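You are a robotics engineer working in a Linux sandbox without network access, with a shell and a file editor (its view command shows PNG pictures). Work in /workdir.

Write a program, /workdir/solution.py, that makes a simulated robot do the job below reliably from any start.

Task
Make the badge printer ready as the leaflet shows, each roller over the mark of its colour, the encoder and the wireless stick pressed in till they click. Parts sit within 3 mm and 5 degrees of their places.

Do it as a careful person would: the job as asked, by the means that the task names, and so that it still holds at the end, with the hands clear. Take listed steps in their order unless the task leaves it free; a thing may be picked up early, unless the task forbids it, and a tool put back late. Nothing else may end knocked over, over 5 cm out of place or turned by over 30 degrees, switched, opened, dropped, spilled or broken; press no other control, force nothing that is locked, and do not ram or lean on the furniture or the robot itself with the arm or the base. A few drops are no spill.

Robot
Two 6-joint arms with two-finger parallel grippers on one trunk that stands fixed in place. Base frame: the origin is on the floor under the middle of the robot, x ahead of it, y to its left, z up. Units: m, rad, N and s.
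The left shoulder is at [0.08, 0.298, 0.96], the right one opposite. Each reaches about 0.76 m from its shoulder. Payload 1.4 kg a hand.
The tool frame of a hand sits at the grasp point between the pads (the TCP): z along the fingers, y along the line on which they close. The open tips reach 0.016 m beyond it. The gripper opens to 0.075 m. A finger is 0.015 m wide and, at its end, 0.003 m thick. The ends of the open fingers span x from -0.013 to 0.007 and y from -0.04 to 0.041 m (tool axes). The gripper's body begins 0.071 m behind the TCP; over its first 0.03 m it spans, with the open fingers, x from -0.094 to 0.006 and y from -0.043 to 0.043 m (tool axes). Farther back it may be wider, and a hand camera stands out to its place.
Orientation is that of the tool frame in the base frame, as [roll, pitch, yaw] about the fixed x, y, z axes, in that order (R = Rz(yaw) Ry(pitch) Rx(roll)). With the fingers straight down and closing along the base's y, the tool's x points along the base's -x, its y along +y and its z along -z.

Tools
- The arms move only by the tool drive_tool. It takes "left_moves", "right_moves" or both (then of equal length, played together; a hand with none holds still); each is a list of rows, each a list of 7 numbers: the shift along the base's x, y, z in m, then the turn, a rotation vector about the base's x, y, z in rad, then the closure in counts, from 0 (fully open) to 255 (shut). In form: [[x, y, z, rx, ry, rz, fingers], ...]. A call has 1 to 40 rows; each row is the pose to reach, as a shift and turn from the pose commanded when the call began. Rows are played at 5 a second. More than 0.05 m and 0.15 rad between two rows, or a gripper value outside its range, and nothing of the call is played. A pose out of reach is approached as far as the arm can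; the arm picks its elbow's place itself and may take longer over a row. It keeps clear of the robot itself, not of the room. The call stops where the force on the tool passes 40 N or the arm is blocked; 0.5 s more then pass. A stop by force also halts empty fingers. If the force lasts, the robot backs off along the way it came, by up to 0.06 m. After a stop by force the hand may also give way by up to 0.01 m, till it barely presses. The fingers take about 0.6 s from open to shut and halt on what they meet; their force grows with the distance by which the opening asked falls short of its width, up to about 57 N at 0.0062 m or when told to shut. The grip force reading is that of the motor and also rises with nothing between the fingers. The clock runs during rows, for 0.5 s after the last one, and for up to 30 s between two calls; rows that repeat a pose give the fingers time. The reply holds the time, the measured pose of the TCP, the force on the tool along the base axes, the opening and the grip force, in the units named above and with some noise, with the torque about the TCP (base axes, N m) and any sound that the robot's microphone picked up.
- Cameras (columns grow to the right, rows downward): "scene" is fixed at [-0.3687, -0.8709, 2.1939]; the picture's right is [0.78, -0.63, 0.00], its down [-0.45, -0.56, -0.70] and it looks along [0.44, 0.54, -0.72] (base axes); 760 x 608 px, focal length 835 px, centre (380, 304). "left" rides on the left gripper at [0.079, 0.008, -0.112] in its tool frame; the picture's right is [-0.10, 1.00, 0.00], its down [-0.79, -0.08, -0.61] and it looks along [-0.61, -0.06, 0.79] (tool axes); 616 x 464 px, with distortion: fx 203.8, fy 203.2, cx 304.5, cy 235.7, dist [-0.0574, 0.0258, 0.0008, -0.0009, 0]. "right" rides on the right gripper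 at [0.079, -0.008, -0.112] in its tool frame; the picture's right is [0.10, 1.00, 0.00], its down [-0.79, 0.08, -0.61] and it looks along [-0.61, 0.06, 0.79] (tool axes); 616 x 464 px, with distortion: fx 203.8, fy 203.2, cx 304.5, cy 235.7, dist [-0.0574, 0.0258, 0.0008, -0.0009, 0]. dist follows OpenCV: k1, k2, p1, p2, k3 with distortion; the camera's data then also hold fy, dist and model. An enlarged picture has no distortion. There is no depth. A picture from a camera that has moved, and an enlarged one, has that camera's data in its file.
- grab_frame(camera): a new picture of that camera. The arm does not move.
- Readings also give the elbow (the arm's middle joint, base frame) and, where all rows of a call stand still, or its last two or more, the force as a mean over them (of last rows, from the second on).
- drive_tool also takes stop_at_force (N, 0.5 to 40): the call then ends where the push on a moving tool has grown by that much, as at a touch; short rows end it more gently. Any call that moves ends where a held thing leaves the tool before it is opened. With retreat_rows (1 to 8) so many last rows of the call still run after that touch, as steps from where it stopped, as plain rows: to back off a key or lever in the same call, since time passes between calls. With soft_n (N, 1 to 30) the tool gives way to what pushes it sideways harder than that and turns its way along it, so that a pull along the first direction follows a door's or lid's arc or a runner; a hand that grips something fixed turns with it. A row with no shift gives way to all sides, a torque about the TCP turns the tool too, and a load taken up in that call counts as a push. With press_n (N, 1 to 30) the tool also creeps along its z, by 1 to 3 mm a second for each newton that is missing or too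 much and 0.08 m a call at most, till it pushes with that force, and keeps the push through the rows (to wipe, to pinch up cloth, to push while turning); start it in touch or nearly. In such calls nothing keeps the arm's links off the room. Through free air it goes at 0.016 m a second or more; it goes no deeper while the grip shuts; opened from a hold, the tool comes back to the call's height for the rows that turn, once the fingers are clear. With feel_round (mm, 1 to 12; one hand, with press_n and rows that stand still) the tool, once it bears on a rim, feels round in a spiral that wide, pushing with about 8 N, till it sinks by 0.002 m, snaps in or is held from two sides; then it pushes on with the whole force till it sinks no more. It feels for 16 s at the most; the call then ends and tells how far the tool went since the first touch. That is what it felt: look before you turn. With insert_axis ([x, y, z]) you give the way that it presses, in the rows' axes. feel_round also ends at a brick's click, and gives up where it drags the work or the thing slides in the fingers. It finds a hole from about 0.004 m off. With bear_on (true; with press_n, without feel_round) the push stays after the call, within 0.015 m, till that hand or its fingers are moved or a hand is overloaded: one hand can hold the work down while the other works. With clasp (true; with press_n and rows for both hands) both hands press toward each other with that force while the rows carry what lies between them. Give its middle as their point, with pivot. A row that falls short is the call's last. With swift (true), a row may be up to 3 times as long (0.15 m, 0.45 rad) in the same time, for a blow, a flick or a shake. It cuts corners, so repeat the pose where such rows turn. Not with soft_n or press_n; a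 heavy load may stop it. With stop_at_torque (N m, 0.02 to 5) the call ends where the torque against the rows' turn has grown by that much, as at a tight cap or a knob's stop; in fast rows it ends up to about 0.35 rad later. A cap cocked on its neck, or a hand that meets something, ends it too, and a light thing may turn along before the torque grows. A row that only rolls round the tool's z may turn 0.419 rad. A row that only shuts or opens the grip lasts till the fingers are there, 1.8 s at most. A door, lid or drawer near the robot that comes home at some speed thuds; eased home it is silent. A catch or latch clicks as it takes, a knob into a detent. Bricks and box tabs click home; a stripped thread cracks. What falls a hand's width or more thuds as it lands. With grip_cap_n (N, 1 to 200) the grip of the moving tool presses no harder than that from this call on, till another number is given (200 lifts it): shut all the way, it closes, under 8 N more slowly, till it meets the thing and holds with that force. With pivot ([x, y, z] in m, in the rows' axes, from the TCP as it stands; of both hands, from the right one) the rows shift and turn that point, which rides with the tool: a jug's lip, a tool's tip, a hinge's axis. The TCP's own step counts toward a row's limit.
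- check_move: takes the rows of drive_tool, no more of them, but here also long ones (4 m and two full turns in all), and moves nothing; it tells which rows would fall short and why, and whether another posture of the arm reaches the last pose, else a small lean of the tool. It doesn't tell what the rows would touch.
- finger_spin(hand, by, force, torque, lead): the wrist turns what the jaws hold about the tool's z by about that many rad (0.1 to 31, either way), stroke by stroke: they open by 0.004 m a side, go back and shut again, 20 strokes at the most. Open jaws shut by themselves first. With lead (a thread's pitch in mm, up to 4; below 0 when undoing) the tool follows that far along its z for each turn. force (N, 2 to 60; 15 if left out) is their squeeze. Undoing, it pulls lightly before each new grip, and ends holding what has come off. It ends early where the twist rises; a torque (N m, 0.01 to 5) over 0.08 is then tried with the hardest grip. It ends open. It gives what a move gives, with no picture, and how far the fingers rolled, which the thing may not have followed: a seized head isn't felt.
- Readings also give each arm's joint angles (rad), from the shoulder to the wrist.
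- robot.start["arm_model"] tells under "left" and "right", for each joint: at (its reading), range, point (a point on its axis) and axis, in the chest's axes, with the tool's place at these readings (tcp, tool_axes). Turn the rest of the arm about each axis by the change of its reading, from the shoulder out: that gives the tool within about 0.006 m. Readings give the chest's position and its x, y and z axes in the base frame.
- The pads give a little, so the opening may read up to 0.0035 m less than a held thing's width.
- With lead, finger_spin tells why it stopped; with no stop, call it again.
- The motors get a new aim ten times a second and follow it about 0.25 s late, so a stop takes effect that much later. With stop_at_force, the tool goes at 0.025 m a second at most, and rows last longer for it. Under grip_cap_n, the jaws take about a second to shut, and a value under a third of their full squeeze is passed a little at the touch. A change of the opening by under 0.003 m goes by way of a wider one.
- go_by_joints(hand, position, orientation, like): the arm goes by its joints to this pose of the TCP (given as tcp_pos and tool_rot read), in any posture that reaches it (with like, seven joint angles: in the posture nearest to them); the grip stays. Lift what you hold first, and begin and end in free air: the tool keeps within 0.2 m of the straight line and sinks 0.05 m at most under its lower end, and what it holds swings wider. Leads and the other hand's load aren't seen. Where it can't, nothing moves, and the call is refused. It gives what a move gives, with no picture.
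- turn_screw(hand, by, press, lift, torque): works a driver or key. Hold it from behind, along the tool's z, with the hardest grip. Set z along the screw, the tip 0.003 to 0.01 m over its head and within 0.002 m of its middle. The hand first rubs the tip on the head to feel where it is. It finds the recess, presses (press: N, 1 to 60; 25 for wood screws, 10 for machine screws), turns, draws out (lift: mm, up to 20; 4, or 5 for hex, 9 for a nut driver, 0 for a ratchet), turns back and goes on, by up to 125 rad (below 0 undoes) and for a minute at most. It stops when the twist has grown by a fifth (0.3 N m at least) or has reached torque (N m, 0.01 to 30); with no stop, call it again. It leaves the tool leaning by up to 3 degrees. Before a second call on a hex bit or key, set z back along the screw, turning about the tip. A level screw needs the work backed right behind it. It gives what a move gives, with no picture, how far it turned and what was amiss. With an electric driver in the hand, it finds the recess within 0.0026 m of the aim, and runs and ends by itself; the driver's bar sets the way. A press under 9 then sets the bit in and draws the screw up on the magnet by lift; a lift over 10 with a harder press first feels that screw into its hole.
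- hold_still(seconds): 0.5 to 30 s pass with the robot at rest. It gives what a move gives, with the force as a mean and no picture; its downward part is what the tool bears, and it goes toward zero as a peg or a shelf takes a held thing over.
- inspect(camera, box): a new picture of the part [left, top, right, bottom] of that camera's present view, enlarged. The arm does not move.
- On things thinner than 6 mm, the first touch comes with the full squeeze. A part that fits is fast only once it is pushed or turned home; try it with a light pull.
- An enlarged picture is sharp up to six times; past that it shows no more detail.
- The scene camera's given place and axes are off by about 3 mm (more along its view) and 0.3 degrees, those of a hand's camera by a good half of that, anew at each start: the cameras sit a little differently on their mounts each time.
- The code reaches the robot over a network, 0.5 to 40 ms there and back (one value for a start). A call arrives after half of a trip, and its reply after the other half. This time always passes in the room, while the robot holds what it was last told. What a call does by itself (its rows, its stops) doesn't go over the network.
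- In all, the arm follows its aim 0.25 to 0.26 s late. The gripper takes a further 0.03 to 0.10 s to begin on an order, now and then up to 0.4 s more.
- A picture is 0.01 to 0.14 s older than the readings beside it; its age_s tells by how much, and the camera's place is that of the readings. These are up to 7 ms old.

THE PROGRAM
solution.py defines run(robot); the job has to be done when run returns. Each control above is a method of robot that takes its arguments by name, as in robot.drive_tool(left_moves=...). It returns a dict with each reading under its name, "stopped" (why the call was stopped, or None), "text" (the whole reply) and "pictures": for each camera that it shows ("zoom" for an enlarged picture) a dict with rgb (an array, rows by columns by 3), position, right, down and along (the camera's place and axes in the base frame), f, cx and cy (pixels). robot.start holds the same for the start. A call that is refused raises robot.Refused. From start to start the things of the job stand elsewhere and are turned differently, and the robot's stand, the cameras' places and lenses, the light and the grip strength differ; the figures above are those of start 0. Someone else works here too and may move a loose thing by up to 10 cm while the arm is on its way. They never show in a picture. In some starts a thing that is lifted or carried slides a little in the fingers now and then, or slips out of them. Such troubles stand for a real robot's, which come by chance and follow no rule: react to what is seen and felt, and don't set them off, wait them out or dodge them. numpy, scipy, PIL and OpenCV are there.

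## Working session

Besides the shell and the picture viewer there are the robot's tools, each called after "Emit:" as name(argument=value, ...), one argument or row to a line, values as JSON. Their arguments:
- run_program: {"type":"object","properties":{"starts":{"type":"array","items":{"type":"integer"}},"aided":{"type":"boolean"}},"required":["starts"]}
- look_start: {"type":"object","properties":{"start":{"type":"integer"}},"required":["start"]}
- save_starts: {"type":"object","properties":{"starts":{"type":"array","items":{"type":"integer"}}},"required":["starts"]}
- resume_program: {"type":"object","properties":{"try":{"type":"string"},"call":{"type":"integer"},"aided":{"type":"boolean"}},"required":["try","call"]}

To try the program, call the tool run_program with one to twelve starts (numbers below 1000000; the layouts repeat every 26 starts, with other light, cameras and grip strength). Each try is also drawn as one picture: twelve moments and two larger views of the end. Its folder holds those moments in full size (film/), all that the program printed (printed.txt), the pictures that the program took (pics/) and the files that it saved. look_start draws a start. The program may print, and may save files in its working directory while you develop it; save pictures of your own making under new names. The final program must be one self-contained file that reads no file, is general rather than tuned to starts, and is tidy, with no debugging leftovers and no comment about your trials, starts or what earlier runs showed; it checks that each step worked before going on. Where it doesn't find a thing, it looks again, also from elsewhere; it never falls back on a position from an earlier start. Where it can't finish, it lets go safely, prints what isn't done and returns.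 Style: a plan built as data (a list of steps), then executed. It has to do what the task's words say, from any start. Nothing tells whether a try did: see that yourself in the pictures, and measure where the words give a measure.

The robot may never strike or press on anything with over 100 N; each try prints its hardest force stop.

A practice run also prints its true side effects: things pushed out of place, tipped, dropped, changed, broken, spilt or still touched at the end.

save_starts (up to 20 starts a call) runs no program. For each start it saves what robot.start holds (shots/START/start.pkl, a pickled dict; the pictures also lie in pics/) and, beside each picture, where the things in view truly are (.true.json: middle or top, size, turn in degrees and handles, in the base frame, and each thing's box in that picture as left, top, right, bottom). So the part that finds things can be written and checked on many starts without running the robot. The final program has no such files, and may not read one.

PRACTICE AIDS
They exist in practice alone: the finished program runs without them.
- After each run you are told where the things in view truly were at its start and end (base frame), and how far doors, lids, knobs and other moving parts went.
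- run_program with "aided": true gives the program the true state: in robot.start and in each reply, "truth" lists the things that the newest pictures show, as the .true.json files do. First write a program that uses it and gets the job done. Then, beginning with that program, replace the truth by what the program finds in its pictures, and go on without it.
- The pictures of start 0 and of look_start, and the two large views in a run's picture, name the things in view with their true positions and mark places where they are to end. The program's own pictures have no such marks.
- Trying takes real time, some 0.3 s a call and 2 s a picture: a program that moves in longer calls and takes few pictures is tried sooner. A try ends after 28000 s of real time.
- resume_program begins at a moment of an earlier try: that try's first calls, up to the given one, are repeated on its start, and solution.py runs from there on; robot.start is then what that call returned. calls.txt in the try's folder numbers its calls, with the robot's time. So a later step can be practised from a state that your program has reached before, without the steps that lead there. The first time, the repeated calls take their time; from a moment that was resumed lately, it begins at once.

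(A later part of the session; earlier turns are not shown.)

```bash
cd /workdir/dev; cat src/e_motion.py src/f_shove.py
```

```text
# ---------------------------------------------------------------- what is known, and how well

JITTER = spread(0.15, 0.08)


class Belief:
    """The doubts about the arms' errors and about the things' poses, as one covariance."""

    def __init__(self):
        self.covariance, self.slots = np.zeros((0, 0)), {}

    def renew(self, member, covariance):
        """Gives a member a doubt of its own, unrelated to the others."""
        if member not in self.slots:
            size = len(self.covariance)
            self.slots[member] = np.arange(size, size + len(covariance))
            self.covariance = np.pad(self.covariance, (0, len(covariance)))
        self.fade(member, 0.0, covariance)

    def fade(self, member, keep, covariance):
        """Keeps a share of a member's last unknowns, and adds new doubt to them."""
        slots = self.slots[member][-len(covariance):]
        self.covariance[slots] *= np.reshape(keep, (-1, 1))
        self.covariance[:, slots] *= keep
        self.covariance[np.ix_(slots, slots)] += covariance

    def tie(self, thing, carrier):
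        """Adds to a thing's doubt that of the thing which carries it."""
        mixing = np.eye(len(self.covariance))
        mixing[np.ix_(self.slots[thing], self.slots[carrier])] = adjoint(inv(thing.pose) @ carrier.pose)
        self.covariance = mixing @ self.covariance @ mixing.T

    def effects(self, arm, pose, thing=None):
        """How the unknowns move a pose, or the thing at it, in its own axes, as an arm's camera sees it."""
        rows = np.zeros((6, len(self.covariance)))
        rows[:, self.slots[arm]] = -adjoint(inv(pose)) @ arm.effects()
        if thing:
            rows[:, self.slots[thing]] = np.eye(6)
        return rows

    def doubt(self, arm, pose, thing=None):
        rows = self.effects(arm, pose, thing)
        return rows @ self.covariance @ rows.T + JITTER

    def learn(self, arm, thing, fit):
        """Takes in a fit that began from the present pose and doubt of a thing."""
        doubt = self.doubt(arm, thing.pose, thing)
        gain = self.covariance @ self.effects(arm, thing.pose, thing).T @ inv(doubt)
        self.covariance -= gain @ (doubt - inv(inv(doubt) + fit.information)) @ gain.T
        self.covariance = (self.covariance + self.covariance.T) / 2
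        seen, noise = inv(arm.tool) @ fit.pose, JITTER @ inv(doubt) @ offset(thing.pose, fit.pose)
        for rest in (0, noise):
            step = gain @ (offset(thing.pose, arm.tool @ seen) - rest)
            for member, slots in self.slots.items():
                member.correct(step[slots])


# ---------------------------------------------------------------- moving an arm

# Each joint sticks until its aim leads by some angle, and its link has some play against its motor.
STICKING = np.array([0.48, 1.55, 0.95, 0.75, 0.85, 0.9]) * DEG
PLAY = np.array([0.13, 0.06, 0.06, 0.07, 0.12, 0.08]) * DEG
SCATTER = np.array([0.1, 0.2, 0.22, 0.16, 0.14, 0.16]) * DEG
LEAST_STEP = 0.1 * DEG
STIFFNESS = np.array([80.0, 80, 80, 11, 11, 11])
FOLDED = np.array([50, 0, 100, 68, 0, 0]) * DEG
LEAST_BEND, LEANS = 16 * DEG, np.arange(0, 30, 0.25) * DEG
LEFT_OVER = spread(0.9, 0.22)
GRIP_FORCE = 30
LIFT = 0.035


def directions(steps):
    """The way that each joint goes in each step; a run too short to be made counts as standing still."""
    runs = np.cumsum(np.diff(steps >= 0, axis=0, prepend=True), axis=0)
    totals = np.array([np.bincount(run, step)[run] for run, step in zip(runs.T, steps.T)]).T
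    return np.sign(totals) * (np.abs(totals) > LEAST_STEP)


class Trouble(Exception):
    """Something did not come off, but may be tried again."""


class Lost(Trouble):
    """A part is neither in the hand nor where it should be."""


class Stuck(Exception):
    """There is no way to go on."""


class Arm:
    """An arm with its camera. Joint angles are those of the links, short of their constant errors."""

    def __init__(self, robot, name, belief):
        self.robot, self.name, self.side, self.belief = robot, name, SIDES[name], belief
        self.shoulder = frame(SHOULDER * (1, self.side, 1))
        self.aim = self.reading(robot.start)
        self.motors = postures(self.side, self.aim)
        self.lens, self.grey = robot.start["pictures"][name], None
        self.mount = inv(self.aim) @ camera_pose(self.lens)
        self.sticking, self.sag = STICKING.copy(), np.zeros(6)
        self.gap = self.opening = self.grip = FULL_GAP
        self.held = self.hold = self.first_hold = self.hold_doubt = self.lack = None
        self.heard, self.angles, self.adrift = "", robot.start[name + "_joint angles"], False
        # Six errors each: the shoulder's pose, the joints' zeros, what is left at the tool, the links' play.
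        self.errors = np.zeros(24)
        belief.renew(self, np.diag(np.r_[np.diag(spread(4, 0.5)), np.full(6, 2 * DEG) ** 2, np.diag(LEFT_OVER), PLAY ** 2]))
        self.correct(0)

    def call(self, control, **arguments):
        try:
            return getattr(self.robot, control)(**arguments)
        except self.robot.Refused as refusal:
            raise Trouble(f"{control} was refused: {refusal}") from refusal

    def reading(self, reply):
        return frame(reply[self.name + "_tcp_pos"], from_angles(reply[self.name + "_tool_rot"]))

    def correct(self, step):
        self.errors += step
        self.root = self.shoulder @ nudge(self.errors[:6]) @ inv(self.shoulder)
        self.joints = self.motors + self.errors[18:]
        self.tool = self.frames(self.joints)[-1]
        if self.held:
            self.held.pose = self.tool @ self.hold

    def frames(self, joints):
        frames = [self.root @ pose for pose in links(self.side, joints + self.errors[6:12])]
        return frames[:6] + [frames[6] @ nudge(self.errors[12:18])]

    def joints_for(self, tools):
        return postures(self.side, inv(self.root) @ tools @ inv(nudge(self.errors[12:18]))) - self.errors[6:12]

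    def effects(self):
        frames = self.frames(self.joints)
        return np.c_[adjoint(self.shoulder), twists(frames), adjoint(frames[-1]), twists(frames)]

    def take_in(self, reply, brisk=False):
        """Follows the readings. The further the arm has gone, the less is known about its small errors."""
        motors = postures(self.side, self.reading(reply))
        keep = np.repeat([np.exp(-norm(motors - self.motors) / (60 * DEG)), 0.0 if brisk else 0.65], 6)
        self.errors[12:] *= keep
        self.belief.fade(self, keep, np.diag((1 - keep ** 2) * np.r_[np.diag(LEFT_OVER), PLAY ** 2]))
        self.motors, self.gap = motors, max(reply[self.name + "_finger_gap"], 0.0)
        self.heard, self.angles = self.heard + reply["text"], reply[self.name + "_joint angles"]
        self.correct(0)

    # -- seeing

    def body(self):
        return [(fingers(round(self.gap / MM)), self.tool), (HAND_BODY, self.tool)]

    def picture(self, box):
        picture = self.call("inspect", camera=self.name, box=[int(v) for v in box])["pictures"]["zoom"]
        return View(picture, self.tool @ self.mount, self.grey)

    def picture_of(self, points, margin=12):
        """An enlarged picture that holds some points."""
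        local = carry(inv(self.tool @ self.mount), points)
        slopes = local[:, :2] / np.maximum(local[:, 2:], 0.03)
        pixels = slopes * self.lens["f"] + (self.lens["cx"], self.lens["cy"])
        size = np.array(self.lens["rgb"].shape[1::-1])
        low, high = np.clip([pixels.min(0) - margin, pixels.max(0) + margin], 0.1 * size, 0.9 * size)
        half = max(np.max((high - low) / size), 0.18) * size / 2
        middle = np.clip((low + high) / 2, half, size - half)
        return self.picture([*(middle - half), *(middle + half)])

    def find_fingers(self):
        """Finds out how the camera sits on the hand."""
        shape = fingers(round(self.gap / MM))
        view = self.picture_of(carry(self.tool, shape.corners[shape.corners[:, 2] > -0.02]), 25)
        fit = align([view], shape, self.tool, 2 * spread(1.7, 0.05), [(HAND_BODY, self.tool)])
        if fit.quality > 0.25:
            self.mount = inv(fit.pose) @ self.tool @ self.mount

    # -- keeping clear

    def room(self, joints, gap, obstacles, load=None, least=0.0):
        """For some postures, the share of their wanted room that the hand, its load and the forearm have."""
        frames, balls = self.frames(joints), hand_balls(round(gap / MM))
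        if load is not None:
            balls = np.r_[balls, np.c_[load, np.zeros((len(load), 2))]]
        forearm = np.array([(0, 0, FOREARM * share, 0.036, 0.015) for share in (0.4, 0.6, 0.8, 1)])
        points = np.concatenate([carry_each(frames[6], balls[:, :3]), carry_each(frames[2], forearm[:, :3])], -2)
        balls = np.r_[balls, forearm]
        return room(points, balls[:, 3], np.maximum(balls[:, 4], least), obstacles)

    def reach(self, tool):
        """The posture for a pose of the tool, which leans outward if that is needed to keep the elbow bent."""
        place, joints = tool[:3, 3], self.joints_for(tool)
        if joints[2] < LEAST_BEND:
            axis = unit(np.cross(self.shoulder[:3, 3] - place, tool[:3, :3] @ TOOL_OFFSET))
            leaning = self.joints_for(np.array([frame(place, turn(lean * axis) @ tool[:3, :3]) for lean in LEANS]))
            joints = leaning[np.argmax(np.minimum(leaning[:, 2], LEAST_BEND))]
        return np.clip(joints, JOINT_LOW + 2.5 * DEG, JOINT_HIGH - 2.5 * DEG)

    def line(self, start, end):
        """Postures along a straight line of the tool."""
        way = np.r_[end[:3, 3] - start[:3, 3], unturn(end[:3, :3] @ start[:3, :3].T)]
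        shares = np.linspace(0, 1, int(norm(way[:3]) / 0.005) + 2)
        return np.array([self.reach(frame(start[:3, 3] + s * way[:3], turn(s * way[3:]) @ start[:3, :3])) for s in shares])

    def travel(self, goal, obstacles):
        """Goes up, across and down to a pose of the tool, no higher than it takes to keep clear."""
        if self.adrift:
            self.find_aim()
        load = carry(self.hold, self.held.outline) if self.held else None
        gap = max(self.gap, self.opening)
        points = np.r_[hand_balls(round(gap / MM))[:, :3], np.zeros((0, 3)) if load is None else load]
        routes = []
        for level, fold in [(z, 0) for z in np.arange(0.77, 0.94, 0.02)] + [(z, f) for f in (0.3, 0.6, 1) for z in (0.86, 0.92)]:
            up, down = (self.line(pose, shifted(pose, UP * max(level - carry(pose, points)[:, 2].min(), 0)))
                        for pose in (self.tool, goal))
            stops = np.array([up[-1], up[-1], down[-1], down[-1]])
            stops[1:3, 1:5] += fold * (FOLDED[1:5] - stops[1:3, 1:5])
            across = np.concatenate([np.linspace(a, b, int(norm(b - a) / 0.04) + 2) for a, b in zip(stops, stops[1:])])
            routes.append((self.room(across, gap, obstacles, load, 0.025).min(), np.r_[up, across, down[::-1]]))
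            if routes[-1][0] >= 1:
                break
        share, route = max(routes, key=lambda option: option[0])
        if share < 0.1:
            raise Trouble("there is no free way")
        self.follow(route, 0.028)
        self.adapt()

    def fold(self, obstacles):
        folded = FOLDED * (self.side, 1, 1, 1, 1, 1)
        if norm(self.joints - folded) > 0.1:
            self.travel(self.frames(folded)[-1], obstacles)

    # -- driving

    def go_to(self, pose):
        """Goes through free air to a pose as the readings give it."""
        self.call("go_by_joints", hand=self.name, position=pose[:3, 3].tolist(), orientation=to_angles(pose),
                  like=list(self.angles))
        self.aim, self.adrift = pose, False
        self.take_in(self.call("hold_still", seconds=0.8), brisk=True)

    def find_aim(self):
        """A stop leaves the motors' aim unknown; this sets it anew, a little higher up."""
        self.follow(self.line(self.tool, shifted(self.tool, UP * LIFT)), 0.008)
        with suppress(Trouble):
            self.go_to(self.aim)

    def drive(self, aims, brisk=False, **options):
        """Plays aims for the motors, in as many rows and calls as that takes."""
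        poses = [self.aim]
        for pose in links(self.side, np.array(aims))[-1]:
            start, way = poses[-1], offset(poses[-1], pose)
            count = int(max(norm(way[:3]) / 0.045, norm(way[3:]) / 0.12)) + 1
            poses += [start @ nudge(way * k / count) for k in range(1, count)] + [pose]
        closure = int(round(255 * (1 - self.opening / FULL_GAP)))
        poses = poses[1:]
        while poses:
            rows = np.array([[*(pose[:3, 3] - self.aim[:3, 3]), *unturn(pose[:3, :3] @ self.aim[:3, :3].T)] for pose in poses[:40]])
            rows = rows[np.maximum.accumulate(norm(rows[:, 3:], axis=1)) < 2.0]
            reply = self.call("drive_tool", **{self.name + "_moves": [row + [closure] for row in rows.tolist()]}, **options)
            self.aim, poses = poses[len(rows) - 1], poses[len(rows):]
            if reply["stopped"]:
                self.aim, self.adrift, poses, brisk = self.reading(reply), True, [], True
            self.take_in(reply, brisk)
        if self.held and (self.gap < 0.5 * self.grip or "left the tool" in reply["text"]):
            raise Lost("it slipped out of the fingers")
        if reply["stopped"]:
            raise Trouble(reply["stopped"])

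    def bearing(self, joints, force):
        """The lead of the aim with which the hand's load, or else its pads, can push with some force."""
        frames = self.frames(joints)
        point = carry(frames[-1] @ self.hold, self.held.shape.middle) if self.held else carry(frames[-1], PAD)
        return twists(frames).T @ np.r_[force, np.cross(point, force)] / STIFFNESS

    def follow(self, route, pace, push=None, urge=0.0):
        """Goes along postures at some metres a row, leading each joint by its friction, and relaxes there.

        It may push with some force at the end. Tells by how much each joint fell short."""
        places = links(self.side, route)[-1][:, :3, 3]
        lengths = np.maximum(norm(np.diff(places, axis=0), axis=1), 0.25 * norm(np.diff(route, axis=0), axis=1))
        marks = np.r_[0, np.cumsum(lengths + 1e-9)]
        count = int(marks[-1] / pace + 2 + 2 * (marks[-1] > 2 * pace))
        speeds = np.minimum(np.minimum(np.arange(1, count + 1) / 2, np.arange(count, 0, -1) ** 1.5 / 6), 1)
        path = np.array([np.interp(np.cumsum(speeds) / speeds.sum() * marks[-1], marks, joint) for joint in route.T]).T
        ways = directions(np.diff(path, axis=0, prepend=[self.joints]))
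        motors, aims = self.motors, []
        for joints, way in zip(path, ways):
            motors = np.where(way, joints - self.errors[18:], motors)
            reach = norm((links(self.side, joints)[-1] - self.shoulder)[:2, 3])
            rest = motors + self.sag - (0, 0.6 * DEG * reach, 0, 0, 0, 0)
            if self.held:
                rest = rest + self.bearing(joints, UP * self.held.weight)
            aims.append(rest + way * (self.sticking * (1, 0.3 + 1.72 * reach, 1, 1, 1, 1) + urge))
        aims += aims[-1:] * 2
        if push is not None:
            aims += [aims[-1] + share * self.bearing(path[-1], push) for share in (0.3, 0.6, 0.85, 1, 1, 1, 0.5)]
        self.drive(aims + [rest], pace > 0.015)
        short = np.clip((motors - self.motors) * ways[-1], -0.6 * DEG, 0.6 * DEG)
        self.lack = (short + urge * np.abs(ways[-1]), ways[-1], pace < 0.015)
        return short

    def adapt(self):
        """Learns friction and sag from the last move, which met nothing."""
        needed, way, slow = self.lack
        self.sag = np.clip(self.sag + 0.2 * needed * way, -0.6 * DEG, 0.6 * DEG)
        self.sticking = np.clip(self.sticking + 0.15 * needed * slow, 0.6 * STICKING, 1.6 * STICKING)

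    def glide(self, goal):
        self.follow(self.line(self.tool, goal), 0.008)
        self.adapt()

    def drag(self, goal, force):
        """Glides to a pose while the fingertips push with some force."""
        sag, self.sag = self.sag, self.sag + self.bearing(self.joints, force)
        try:
            self.follow(self.line(self.tool, goal), 0.004)
        finally:
            self.sag = sag

    def motions(self, focus):
        """How each joint moves a frame on the tool, in that frame's axes."""
        return adjoint(inv(self.tool @ focus)) @ twists(self.frames(self.joints))

    def settle(self, goal, focus, measure, tries=4):
        """Brings a frame on the tool near a pose, by some measure of the miss, moving as few joints as will do."""
        urge = np.zeros(6)
        for _ in range(tries):
            miss, effects = measure @ offset(self.tool @ focus, goal), measure @ self.motions(focus)
            options = []
            for chosen in product((0, 1), repeat=6):
                used = effects * chosen
                step = np.linalg.solve(used.T @ used + np.eye(6) / (4 * DEG) ** 2, used.T @ miss)
                if np.all(np.abs(step[np.flatnonzero(chosen)]) > LEAST_STEP):
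                    options.append((np.sum((miss - used @ step) ** 2) + np.sum((used * SCATTER) ** 2), step))
            step = min(options, key=lambda option: option[0])[1]
            if norm(miss) < 1 or not step.any():
                break
            urge += 0.35 * self.follow(np.array([self.joints, self.joints + step]), 0.005, urge=urge)
            self.adapt()

    def set_fingers(self, opening):
        self.opening = opening
        self.drive([postures(self.side, self.aim)] * (3 if opening else 7), grip_cap_n=GRIP_FORCE)


# ---------------------------------------------------------------- shoving what no grasp reaches

STAND_OFF, TIPPING, EASY, HARD = 0.008, 0.7, 3.5, 12.0
FINGER_EDGES = np.array([(np.interp(z, FINGER[:, 0], FINGER[:, k]), side * np.interp(z, FINGER[:, 0], FINGER[:, 4]), z)
                         for z in range(-30, 17, 2) for k in (1, 2) for side in (1, -1)]) * MM
LEANINGS = np.array([hand_rotation(*np.radians(angles))
                     for angles in product(range(-45, 46, 15), np.arange(0, 71, 2.5), range(-120, 121, 30))])


def can_take(part, pose, grasps, arms, obstacles, bound):
    """Whether a part can be taken at a pose for less than some cost."""
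    for arm in arms:
        station = Station(arm, part, grasps, pose, obstacles, True)
        costs = grasps.costs + station.costs
        order = np.argsort(costs)[:np.sum(costs < bound)]
        for chosen in np.split(order, (20, 200)):
            station.examine(chosen)
            if np.any(grasps.costs[chosen] + station.costs[chosen] < bound):
                return True
    return False


class Shove:
    """A straight stroke of the shut fingers, in a part's axes. Their tips press on its top, or they reach down its side."""

    def __init__(self, part, point, way, depth=0.0):
        self.point, self.way, self.depth = point, way, depth
        self.start = -unit(way) * STAND_OFF if depth else UP * 0.003
        self.poses = [np.eye(4)]
        for _ in range(6):
            step, lever = way @ self.poses[-1][:3, :3] / 6, point * (1, 1, 0) * bool(depth)
            twist = np.cross(lever, step) / (lever @ lever + norm(part.shape.high[:2]) ** 2)
            self.poses.append(self.poses[-1] @ nudge(np.r_[step - np.cross(twist, lever), twist]))
        self.poses = np.array(self.poses)

    @classmethod
    def of(cls, part):
        """Drags that do not tip a part, and pushes where its sides are high enough."""
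        def height(point):
            return max(1 - part.shape.cast(point + UP, -UP[None])[0][0], 0)

        half, axes, found = part.shape.high[:2], np.eye(3), []
        for share, way in product((0, 0.4, -0.4), spin(2, np.arange(12) * np.pi / 6)[:, :3, 0]):
            point = axes[half.argmax()] * share * half.max()
            point = point - 0.4 * TIPPING * height(point) * way
            if height(point) and np.all(np.abs([point, point + TIPPING * height(point) * way])[:, :2] < half - 0.0035):
                found += [cls(part, point + UP * height(point), length * way) for length in (0.03, 0.07)]
        for axis, side, share in product((0, 1), (1, -1), (0, 0.7, -0.7)):
            point = axes[axis] * side * half[axis] + axes[1 - axis] * share * half[1 - axis]
            top = height(point * 0.98)
            if top > 0.015:
                found.append(cls(part, point + UP * 0.008, -side * axes[axis] * min(1.5 * half.max(), 0.04), top - 0.008))
        return found

    def best_tool(self, part, pose, arms, obstacles):
        """The cost, the arm and the pose of its tool, in the part's axes, that suit the stroke best."""
        at, before, way, options = carry(pose, self.point), pose[:3, :3] @ self.start, pose[:3, :3] @ self.way, []
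        for arm in arms:
            outward = at - arm.shoulder[:3, 3]
            tools = np.tile(np.eye(4), (len(LEANINGS), 1, 1))
            tools[:, :3, :3] = turn(UP * np.arctan2(outward[1], outward[0])) @ LEANINGS
            points = carry_each(tools, FINGER_EDGES)
            lowest = points[..., 2].min(1)
            heights = points[..., 2] - lowest[:, None]
            lead = np.where(heights < self.depth, points @ unit(way), -1) if self.depth else -heights
            touching = lead > lead.max(1)[:, None] - MM
            tools[:, :3, 3] = at - np.c_[np.sum(points * touching[..., None], 1)[:, :2] / touching.sum(1)[:, None], lowest]
            costs = np.maximum(*(awkwardness(arm, frame(shift) @ tools, LIFT) for shift in (before, way)))
            forward, level = tools[:, :3, 2] @ unit(way), heights[:, FINGER_EDGES[:, 2] < -0.009].min(1) < 0.006
            costs[forward < -0.3 if self.depth else (forward > 0.2) | level] = np.inf
            shares = np.ones(len(tools))
            for shift, own in ((before, [(part.shape, pose)]), (way + UP * 0.003, []), (way / 2 + UP * 0.003, [])):
                fair = np.isfinite(costs) & (shares > 0.3)
                if fair.any():
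                    joints = arm.joints_for(frame(shift) @ tools[fair])
                    shares[fair] = np.minimum(shares[fair], arm.room(joints, 0, obstacles + own))
            costs = np.where(shares > 0.3, costs + 6 * (1 - shares) ** 2, np.inf)
            options.append((costs.min(), arm, inv(pose) @ tools[costs.argmin()]))
        return min(options, key=lambda option: option[0])


def plan_shove(part, arms, things, ground, later):
    """The first of the fewest shoves that leave a part easy to take among the obstacles of a later time."""
    def strokes(poses, goals):
        turns = np.arcsin(np.minimum(np.abs(np.sum(poses[:, None, :3, 0] * goals[:, :3, 1], -1)), 1))
        return np.hypot(norm(poses[:, None, :3, 3] - goals[:, :3, 3], axis=-1) / 0.04, turns / 0.25).min(1)

    def easy(pose):
        return can_take(part, pose, grasps, arms, later, EASY)

    grasps, shoves, spots = Grasps.of(part), Shove.of(part), free_spots(part, things, ground)
    spots = spots[(spots[:, 2, 2] > 0.9) & (spots[:, 0, 0] > -0.01)]
    goals = np.array(list(islice(filter(easy, spots[np.argsort(strokes(spots, part.pose[None]))[:800]]), 25)))
    if not len(goals) or not shoves or part.pose[2, 2] < 0.99 or part.pose[2, 3] > TABLE + 0.015:
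        return None
    obstacles = [(thing.shape, thing.pose) for thing in things if thing is not part]
    paths, queue, steps, seen = np.array([shove.poses for shove in shoves]), [], [], set()

    def branch(pose, cost, first):
        ends = pose @ paths[:, -1]
        shares = freedom(part, (pose @ paths).reshape(-1, 4, 4), things, ground, 0.4).reshape(len(paths), -1)
        free = shares[:, 2:].min(1) >= max(shares[0, 0] - 0.1, -0.5)
        for k, rest in zip(np.flatnonzero(free), strokes(ends[free], goals)):
            spent = cost + 1 + (0 if shoves[k].depth else 0.5 * part.skids)
            heappush(queue, (spent + 2 * rest, len(steps)))
            steps.append((spent, pose, shoves[k], first))

    branch(part.pose, 0, None)
    for _ in range(3000):
        if not queue:
            break
        cost, pose, shove, first = steps[heappop(queue)[1]]
        end = pose @ shove.poses[-1]
        cell = tuple(np.round(np.r_[end[:2, 3] / 0.015, heading(end) / 0.12]))
        if cell not in seen:
            effort, arm, tool = shove.best_tool(part, pose, arms, obstacles)
            if np.isfinite(effort):
                seen.add(cell)
                if easy(end):
                    return first or (shove, arm, tool)
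                branch(end, cost + effort / 5, first or (shove, arm, tool))
    return None
```

```bash
cd /workdir/dev; cat src/h_job.py
```

```text
# ---------------------------------------------------------------- doing the job

def grip_doubt(along, across, pitch, other):
    """The doubt about a part between the pads, in the tool's axes."""
    return np.diag(np.r_[np.array([along, across, along]) * MM, np.array([other, pitch, other]) * DEG] ** 2)


JUST_GRIPPED, FIRM, SLID = grip_doubt(1.5, 0.8, 2, 1.2), grip_doubt(0.3, 0.2, 0.5, 0.3), grip_doubt(4, 0.8, 7, 1.2)
ASKEW = grip_doubt(7, 1.5, 12, 5)
HOVER, NUDGE, DRAG, ENTRIES, TURNS = 0.006, 5.0, 6.5, 12, 20
SPOTS = np.array(list(product(np.linspace(-4, 4, 21) * MM, repeat=2)))
IN_PLACE = limits(2.8, 2.8, 2.5, 3.5, 3.5)


def caught(misses, catch):
    """The chance that guides catch a part that seems to miss them by some shifts."""
    return 1 / (1 + np.sum((misses / catch) ** 4, -1))


def half_turns(seat, pose):
    return HALF_TURN if np.trace((inv(seat) @ pose)[:2, :2]) < 0 else np.eye(4)


class Job(Bench):
    """Takes the parts to their seats, and makes up for what goes wrong on the way."""

    # -- looking

    def fit_held(self, arm, view, hold, doubt, method):
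        to_part, view.pose = adjoint(inv(hold) @ frame(PAD)), arm.tool @ arm.mount
        return method([view], arm.held.shape, arm.tool @ hold, to_part @ doubt @ to_part.T, self.scene(arm.held) + arm.body())

    def find_hold(self, arm, holds):
        """Finds out how a part has come to lie in the fingers, where that may be far from each of some ways."""
        view = arm.picture_of(np.concatenate([carry(arm.tool @ hold, arm.held.block.corners) for hold in holds]), 30)
        fit = max((self.fit_held(arm, view, hold, ASKEW, align_widely) for hold in holds), key=lambda fit: fit.merit)
        if fit.merit > 0.27:
            arm.hold = inv(arm.tool) @ fit.pose
            arm.correct(0)

    def observe_held(self, arm, view):
        """Measures how a part lies in the fingers; it counts as slid only if that fits clearly better."""
        fits = [self.fit_held(arm, view, arm.hold, doubt, align) for doubt in (arm.hold_doubt, SLID, ASKEW)]
        fit = fits[np.argmax([fit.quality - odds for fit, odds in zip(fits, (0, 0.08, 0.16))])]
        if fit.quality > 0.27:
            arm.hold, arm.hold_doubt = inv(arm.tool) @ fit.pose, FIRM
            arm.correct(0)
        return fit.quality > 0.27

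    def look_at_held(self, arm):
        """Makes sure that a part is still in the hand; where it is too thin to be felt, by sight."""
        seen = self.observe_held(arm, arm.picture_of(carry(arm.held.pose, arm.held.block.corners), 25))
        if arm.gap < 0.5 * arm.grip or (not seen and arm.grip < 4 * MM):
            raise Lost("it slipped out of the fingers")

    def look_at(self, arm, part):
        """Measures where a part is, at first together with its holder; gives the merit of that."""
        thing = self.holder_of(part) or part
        size = np.sqrt(np.diag(self.belief.doubt(arm, thing.pose, thing))[:3].max())
        view = arm.picture_of(np.r_[carry(part.pose, part.block.corners), carry(thing.pose, thing.block.corners)], 14 + 3000 * size)
        merit = self.observe(arm, view, thing)
        if merit and thing is not part:
            self.observe(arm, view, part, widely=False)
        return merit

    def look_for(self, arm, part, least):
        """Makes sure that a part is where it was, unless that is hidden; seen with too little merit, it is sought close by."""
        merit, thing, before = self.look_at(arm, part), self.holder_of(part) or part, part.pose
        if merit < least and self.in_sight(arm, thing):
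            view = arm.picture(WHOLE)
            thing.merit = self.observe(arm, view, thing) + 0.1
            if thing.fell_at is not None or thing.pose[2, 3] < TABLE + 0.02:
                self.search([(arm, view)], thing, FAIR)
            change = offset(before, part.pose @ half_turns(before, part.pose))
            if norm(change[:3]) > 0.015 or norm(change[3:]) > 0.15:
                raise Trouble("it has been moved")
            if not merit:
                raise Lost("it is not where it was")
            part.pose = before @ nudge(change)

    def look_after(self, arm, part, poses):
        """Finds a part near one of some poses on the table."""
        view = arm.picture_of(carry_each(poses, part.block.corners).reshape(-1, 3), 40)
        others = self.scene(part) + arm.body()
        fit = max((align_widely([view], part.shape, pose, self.belief.doubt(arm, pose) + level_doubt(13, 12, pose), others)
                   for pose in poses), key=lambda fit: fit.merit)
        self.put(part, fit.pose, level_doubt(5, 5, fit.pose))
        if self.observe(arm, view, part) < DOUBTFUL:
            raise Lost("it is not where it was left")

    def look_at_seat(self, arm, part):
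        around = part.block.corners + np.sign(part.block.corners - part.block.middle) * (0.03, 0.03, 0)
        view = arm.picture_of(np.r_[carry(part.seat(), around), carry(part.pose, part.block.corners)], 6)
        if arm.held:
            self.observe_held(arm, view)
        self.observe(arm, view, self.printer)
        if part.base is not self.printer:
            self.observe(arm, view, part.base, widely=False)
        return view

    def is_seated(self, arm, part):
        """Looks at a part that has been let go at its seat; where it is hidden or seems amiss, also from higher up."""
        flip, amiss = half_turns(part.seat(), part.pose), 0
        for rise in (0.04, 0.025, 0.025):
            arm.glide(shifted(arm.tool, UP * rise))
            self.put(part, part.seat() @ flip, level_doubt(0.4, 0.4), part.base)
            view = self.look_at_seat(arm, part)
            doubt, others = self.belief.doubt(arm, part.pose, part), self.scene(part) + arm.body()
            near, far = (align([view], part.shape, part.pose, doubt + more, others) for more in (0, spread(5, 6)))
            beside = np.any(np.abs(offset(part.seat() @ flip, far.pose)) > IN_PLACE)
            if beside and far.merit > max(near.merit + 0.07, 0.25) and not part.click:
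                amiss += 1
                if amiss == 2:
                    self.put(part, far.pose, spread(1, 1), part.base)
                    return False
            elif max(near.merit, far.merit) > 0.25:
                self.observe(arm, view, part, widely=False)
                return True
        return True

    # -- handling

    def approach(self, arm, part, tool, opening):
        """Comes down, by sight, to a pose of the tool in a part's axes."""
        for other in self.arms:
            if other is not arm:
                other.fold(self.blocks())
        tips = carry(part.pose @ tool, fingers(0).corners)[:, 2].min()
        clear = carry(part.pose, part.shape.corners)[:, 2].max() - tips + 0.008
        arm.opening = opening
        arm.travel(shifted(part.pose @ tool, UP * (clear + 0.035)), self.blocks())
        pads, fine = frame(PAD), np.diag(1 / limits(2, 1.2, 1.5, 2, 2))
        self.look_for(arm, part, SURE)
        arm.glide(shifted(part.pose @ tool, UP * clear))
        self.look_for(arm, part, DOUBTFUL)
        arm.settle(shifted(part.pose @ tool, UP * clear) @ pads, pads, fine / 2)
        part.handled = True
        arm.glide(part.pose @ tool)
        arm.settle(part.pose @ tool @ pads, pads, fine)

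    def shove(self, part, shove, arm, tool):
        self.approach(arm, part, frame(shove.start) @ tool, 0)
        start, way = part.pose, part.pose[:3, :3] @ shove.way
        load = 0.0 if shove.depth else DRAG
        part.shoves += 1
        with suppress(Trouble):
            if load:
                arm.drag(start @ tool, -0.5 * load * UP)
            arm.drag(shifted(start @ tool, way), 0.55 * (part.weight + load) * unit(way) - load * UP)
            arm.glide(shifted(arm.tool, start[:3, :3] @ shove.start))
        arm.travel(shifted(arm.tool, UP * 0.06), self.blocks(part))
        self.look_after(arm, part, start @ shove.poses[::3])
        part.skids += not shove.depth and (part.pose - start)[:3, 3] @ way < 0.4 * way @ way

    def pick(self, part, move):
        arm = move.arm
        self.approach(arm, part, move.met, move.gap)
        arm.set_fingers(0)
        if not move.held_width - 0.005 < arm.gap < move.met_width + 0.003:
            part.misses += 1
            raise Lost("the fingers missed it")
        arm.held, arm.grip = part, arm.gap
        arm.hold = arm.first_hold = inv(move.held)
        arm.hold_doubt = JUST_GRIPPED
        for holder in self.holders:
            holder.load.pop(part, None)
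        arm.glide(shifted(arm.tool, UP * LIFT))
        if move.met_width > move.held_width:
            self.find_hold(arm, [inv(move.held), inv(move.met)])

    def line_up(self, arm, part, gate):
        """Brings a part, by sight, to where a turn of the shoulder alone takes it down through a pose."""
        across = 0.4 * part.catch
        sizes = np.r_[across, across, 3 * MM, 1.7 * DEG, 1.7 * DEG, np.clip(across / norm(part.shape.high[:2]), 0.4 * DEG, 2 * DEG)]
        for left in range(4, -1, -1):
            self.look_at_seat(arm, part)
            dip = arm.motions(arm.hold)[:, 1]
            shear = np.eye(6) - np.outer(dip / dip[2] * (1, 1, 0, 1, 1, 1), np.eye(6)[2])
            goal, measure = gate() @ nudge(dip / dip[2] * HOVER), shear / sizes[:, None]
            if not left or norm(measure @ offset(part.pose, goal)) < 1.3:
                return dip
            arm.settle(goal, arm.hold, measure, 3)

    def lower(self, arm, part, goal, beyond):
        """Lowers a part in short steps until it is down or goes no further; tells the height that is left."""
        urge, height = np.zeros(6), part.pose[2, 3] - goal[2, 3]
        while height > 0.0015:
            way, step = goal[:2, 3] - part.pose[:2, 3], min(height + beyond, 0.009)
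            short = arm.follow(arm.line(arm.tool, shifted(arm.tool, np.r_[way, -step])), 0.004, urge=urge)
            before, height = height, part.pose[2, 3] - goal[2, 3]
            if before - height < 0.0012:
                break
            urge += 0.5 * short
        return height

    def press(self, arm, force):
        arm.follow(arm.line(arm.tool, shifted(arm.tool, -UP * 0.002)), 0.008, -UP * force)

    def push_home(self, arm, part, goal, beyond):
        """Takes a part down to a pose, with a push where it catches or has to click; tells whether it got there."""
        if part.click:
            for force in (part.click, 1.4 * part.click):
                self.press(arm, force)
                if "snap" in arm.heard or part.pose[2, 3] - goal[2, 3] > part.guide - 0.002:
                    break
            return "snap" in arm.heard
        height = self.lower(arm, part, goal, beyond)
        while height > 0.0025:
            self.press(arm, NUDGE)
            before, height = height, self.lower(arm, part, goal, beyond)
            if before - height < 0.002:
                break
        self.look_at_seat(arm, part)
        return part.pose[2, 3] - goal[2, 3] < min(0.003, part.guide / 2)

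    def insert(self, arm, part, station):
        """Tries to enter a part into its guides, each time where they are then likeliest to be."""
        attitude = frame(rotation=(inv(part.seat()) @ station.pose)[:3, :3])
        drop = station.drop * (not part.click)
        top = part.guide + abs(attitude[2, 0]) * part.shape.high[0]
        level, spot, odds = top, np.zeros(2), np.exp(-norm(SPOTS, axis=1) / 0.0007)

        def goal(height):
            return part.seat() @ frame((*spot, height)) @ attitude

        arm.heard = ""
        arm.travel(goal(level + 0.025) @ inv(arm.hold), self.blocks(part))
        self.look_at_seat(arm, part)
        for _ in range(ENTRIES):
            arm.glide(goal(level + HOVER) @ inv(arm.hold))
            dip = self.line_up(arm, part, lambda: goal(level))
            depth = part.pose[2, 3] - goal(level - 0.004)[2, 3]
            arm.follow(np.array([arm.joints, arm.joints - np.eye(6)[1] * depth / dip[2]]), 0.004)
            tried = carry(inv(part.seat()), part.pose[:3, 3])[:2]
            if self.push_home(arm, part, goal(drop), 0.002 * (drop == 0)):
                return
            height = part.pose[2, 3] - part.seat()[2, 3]
            level = top if height > part.guide - 0.008 else height
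            odds *= 1 - 0.6 * caught(SPOTS - tried, part.catch)
            spot = SPOTS[np.argmax(caught(SPOTS[:, None] - SPOTS, part.catch) @ odds)]
            arm.glide(shifted(arm.tool, UP * (level + HOVER + 0.004 - height)))
        part.bad_holds.append(arm.hold)
        raise Trouble("it does not go in")

    def release(self, arm, station):
        arm.held = None
        arm.set_fingers(station.gaps[0])

    def seat(self, arm, part, station):
        self.insert(arm, part, station)
        self.release(arm, station)
        if not self.is_seated(arm, part):
            raise Trouble("it does not sit right")
        self.fitted[part] = part.place

    def set_down(self, arm, part, station):
        def resting(height):
            pose = station.tools[0] @ arm.hold
            return shifted(pose, UP * (TABLE + height - carry(pose, part.shape.corners)[:, 2].min()))

        arm.travel(resting(0.025) @ inv(arm.hold), self.blocks(part))
        self.observe(arm, arm.picture(WHOLE), self.printer)
        self.look_at_held(arm)
        arm.glide(resting(0.008) @ inv(arm.hold))
        self.lower(arm, part, resting(0), 0.003)
        self.release(arm, station)
        self.put(part, station.pose, level_doubt(4, 4, station.pose))
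        arm.glide(shifted(arm.tool, UP * 0.04))
        if not self.look_at(arm, part):
            raise Lost("it did not stay where it was put")

    def deliver(self, arm, wanted, to_seat):
        """Leaves a part at its seat, if asked to and the way it is held allows that, or else near a wanted pose."""
        part = arm.held
        self.look_at_held(arm)
        station = plan_release(arm, self.things(), self.ground, wanted, to_seat)
        if station is None:
            raise Stuck("there is no place to put it")
        (self.set_down if station.drop is None else self.seat)(arm, part, station)

    def expose(self, part):
        """Shoves a part that could not be taken when its turn comes, until that is easy; tells whether that is over."""
        later, bound = self.scene_for(part), min(EASY + 0.5 + part.shoves / 2, HARD) if part.shoves else HARD
        if any(can_take(part, part.pose, Grasps.of(part, arms), self.arms, later, bound) for arms in ((), self.arms)):
            return True
        choice = plan_shove(part, self.arms, self.things(), self.ground, later)
        if choice:
            self.shove(part, *choice)
        return not choice

    def advance(self, part):
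        """Does the next thing that brings a part nearer to its seat; tells whether it is there."""
        if self.expose(part):
            move = plan_move(part, self.arms, self.things(), self.ground)
            if move is None:
                raise Stuck("no grasp reaches it")
            self.pick(part, move)
            self.deliver(move.arm, move.target.pose, move.target.drop is not None)
        return part in self.fitted

    def persist(self, part, action):
        """Repeats an action on a part until it is done, and puts things right in between."""
        for _ in range(TURNS):
            holding = [arm for arm in self.arms if arm.held]
            try:
                if holding:
                    self.deliver(holding[0], part.pose, False)
                elif part.pose is None:
                    self.survey()
                elif action(part):
                    return
            except Trouble as trouble:
                print(f"{part.name}: {trouble}")
                if isinstance(trouble, Lost):
                    self.lose(part)
        raise Stuck("too many attempts have failed")

    def lose(self, part):
        """Frees the fingers and gives up the place of a part; at first its holder's too, which may have been moved."""
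        for arm in self.arms:
            arm.held = None
            if arm.opening == 0 and arm.gap > 1 * MM:
                arm.set_fingers(min(arm.gap + 0.01, FULL_GAP))
        holder = self.holder_of(part)
        if holder and part.misses > 1:
            del holder.load[part]
        if part.handled and not self.holder_of(part):
            part.fall()
        self.forget(self.holder_of(part) or part)

    # -- the steps of the plan

    def gather(self):
        for part in self.parts.values():
            self.persist(part, self.expose)

    def fit(self, name):
        self.persist(self.parts[name], self.advance)

    def withdraw(self):
        """Lets go of what is still held, on the table, and takes both hands away."""
        for arm in self.arms:
            with suppress(Trouble, Stuck):
                if arm.held:
                    self.deliver(arm, arm.held.pose, False)
            with suppress(Trouble):
                arm.fold(self.blocks())


PLAN = [
    ("find the printer and its parts", Job.survey),
    ("bring within reach what the finished printer would shut off", Job.gather),
    ("lay the red feed roller over the red mark", Job.fit, "feed roller"),
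    ("lay the blue cleaning roller over the blue mark", Job.fit, "cleaning roller"),
    ("press the encoder in till it clicks", Job.fit, "encoder"),
    ("put the ribbon cassette in", Job.fit, "ribbon cassette"),
    ("put the hood on", Job.fit, "hood"),
    ("stand the hopper in its place", Job.fit, "hopper"),
    ("put the blank cards into the hopper", Job.fit, "card stack"),
    ("lay the weight on the cards", Job.fit, "card weight"),
    ("put the lid on the hopper", Job.fit, "hopper lid"),
    ("stand the catcher in its place", Job.fit, "catcher"),
    ("press the wireless stick in till it clicks", Job.fit, "wireless stick"),
]


def run(robot):
    job = Job(robot)
    for done, (_, action, *arguments) in enumerate(PLAN):
        try:
            action(job, *arguments)
        except (Trouble, Stuck) as trouble:
            print(f"Stopped: {trouble}. Not done: " + "; ".join(words for words, *_ in PLAN[done:]))
            break
    else:
        print("The printer is ready.")
    job.withdraw()
```

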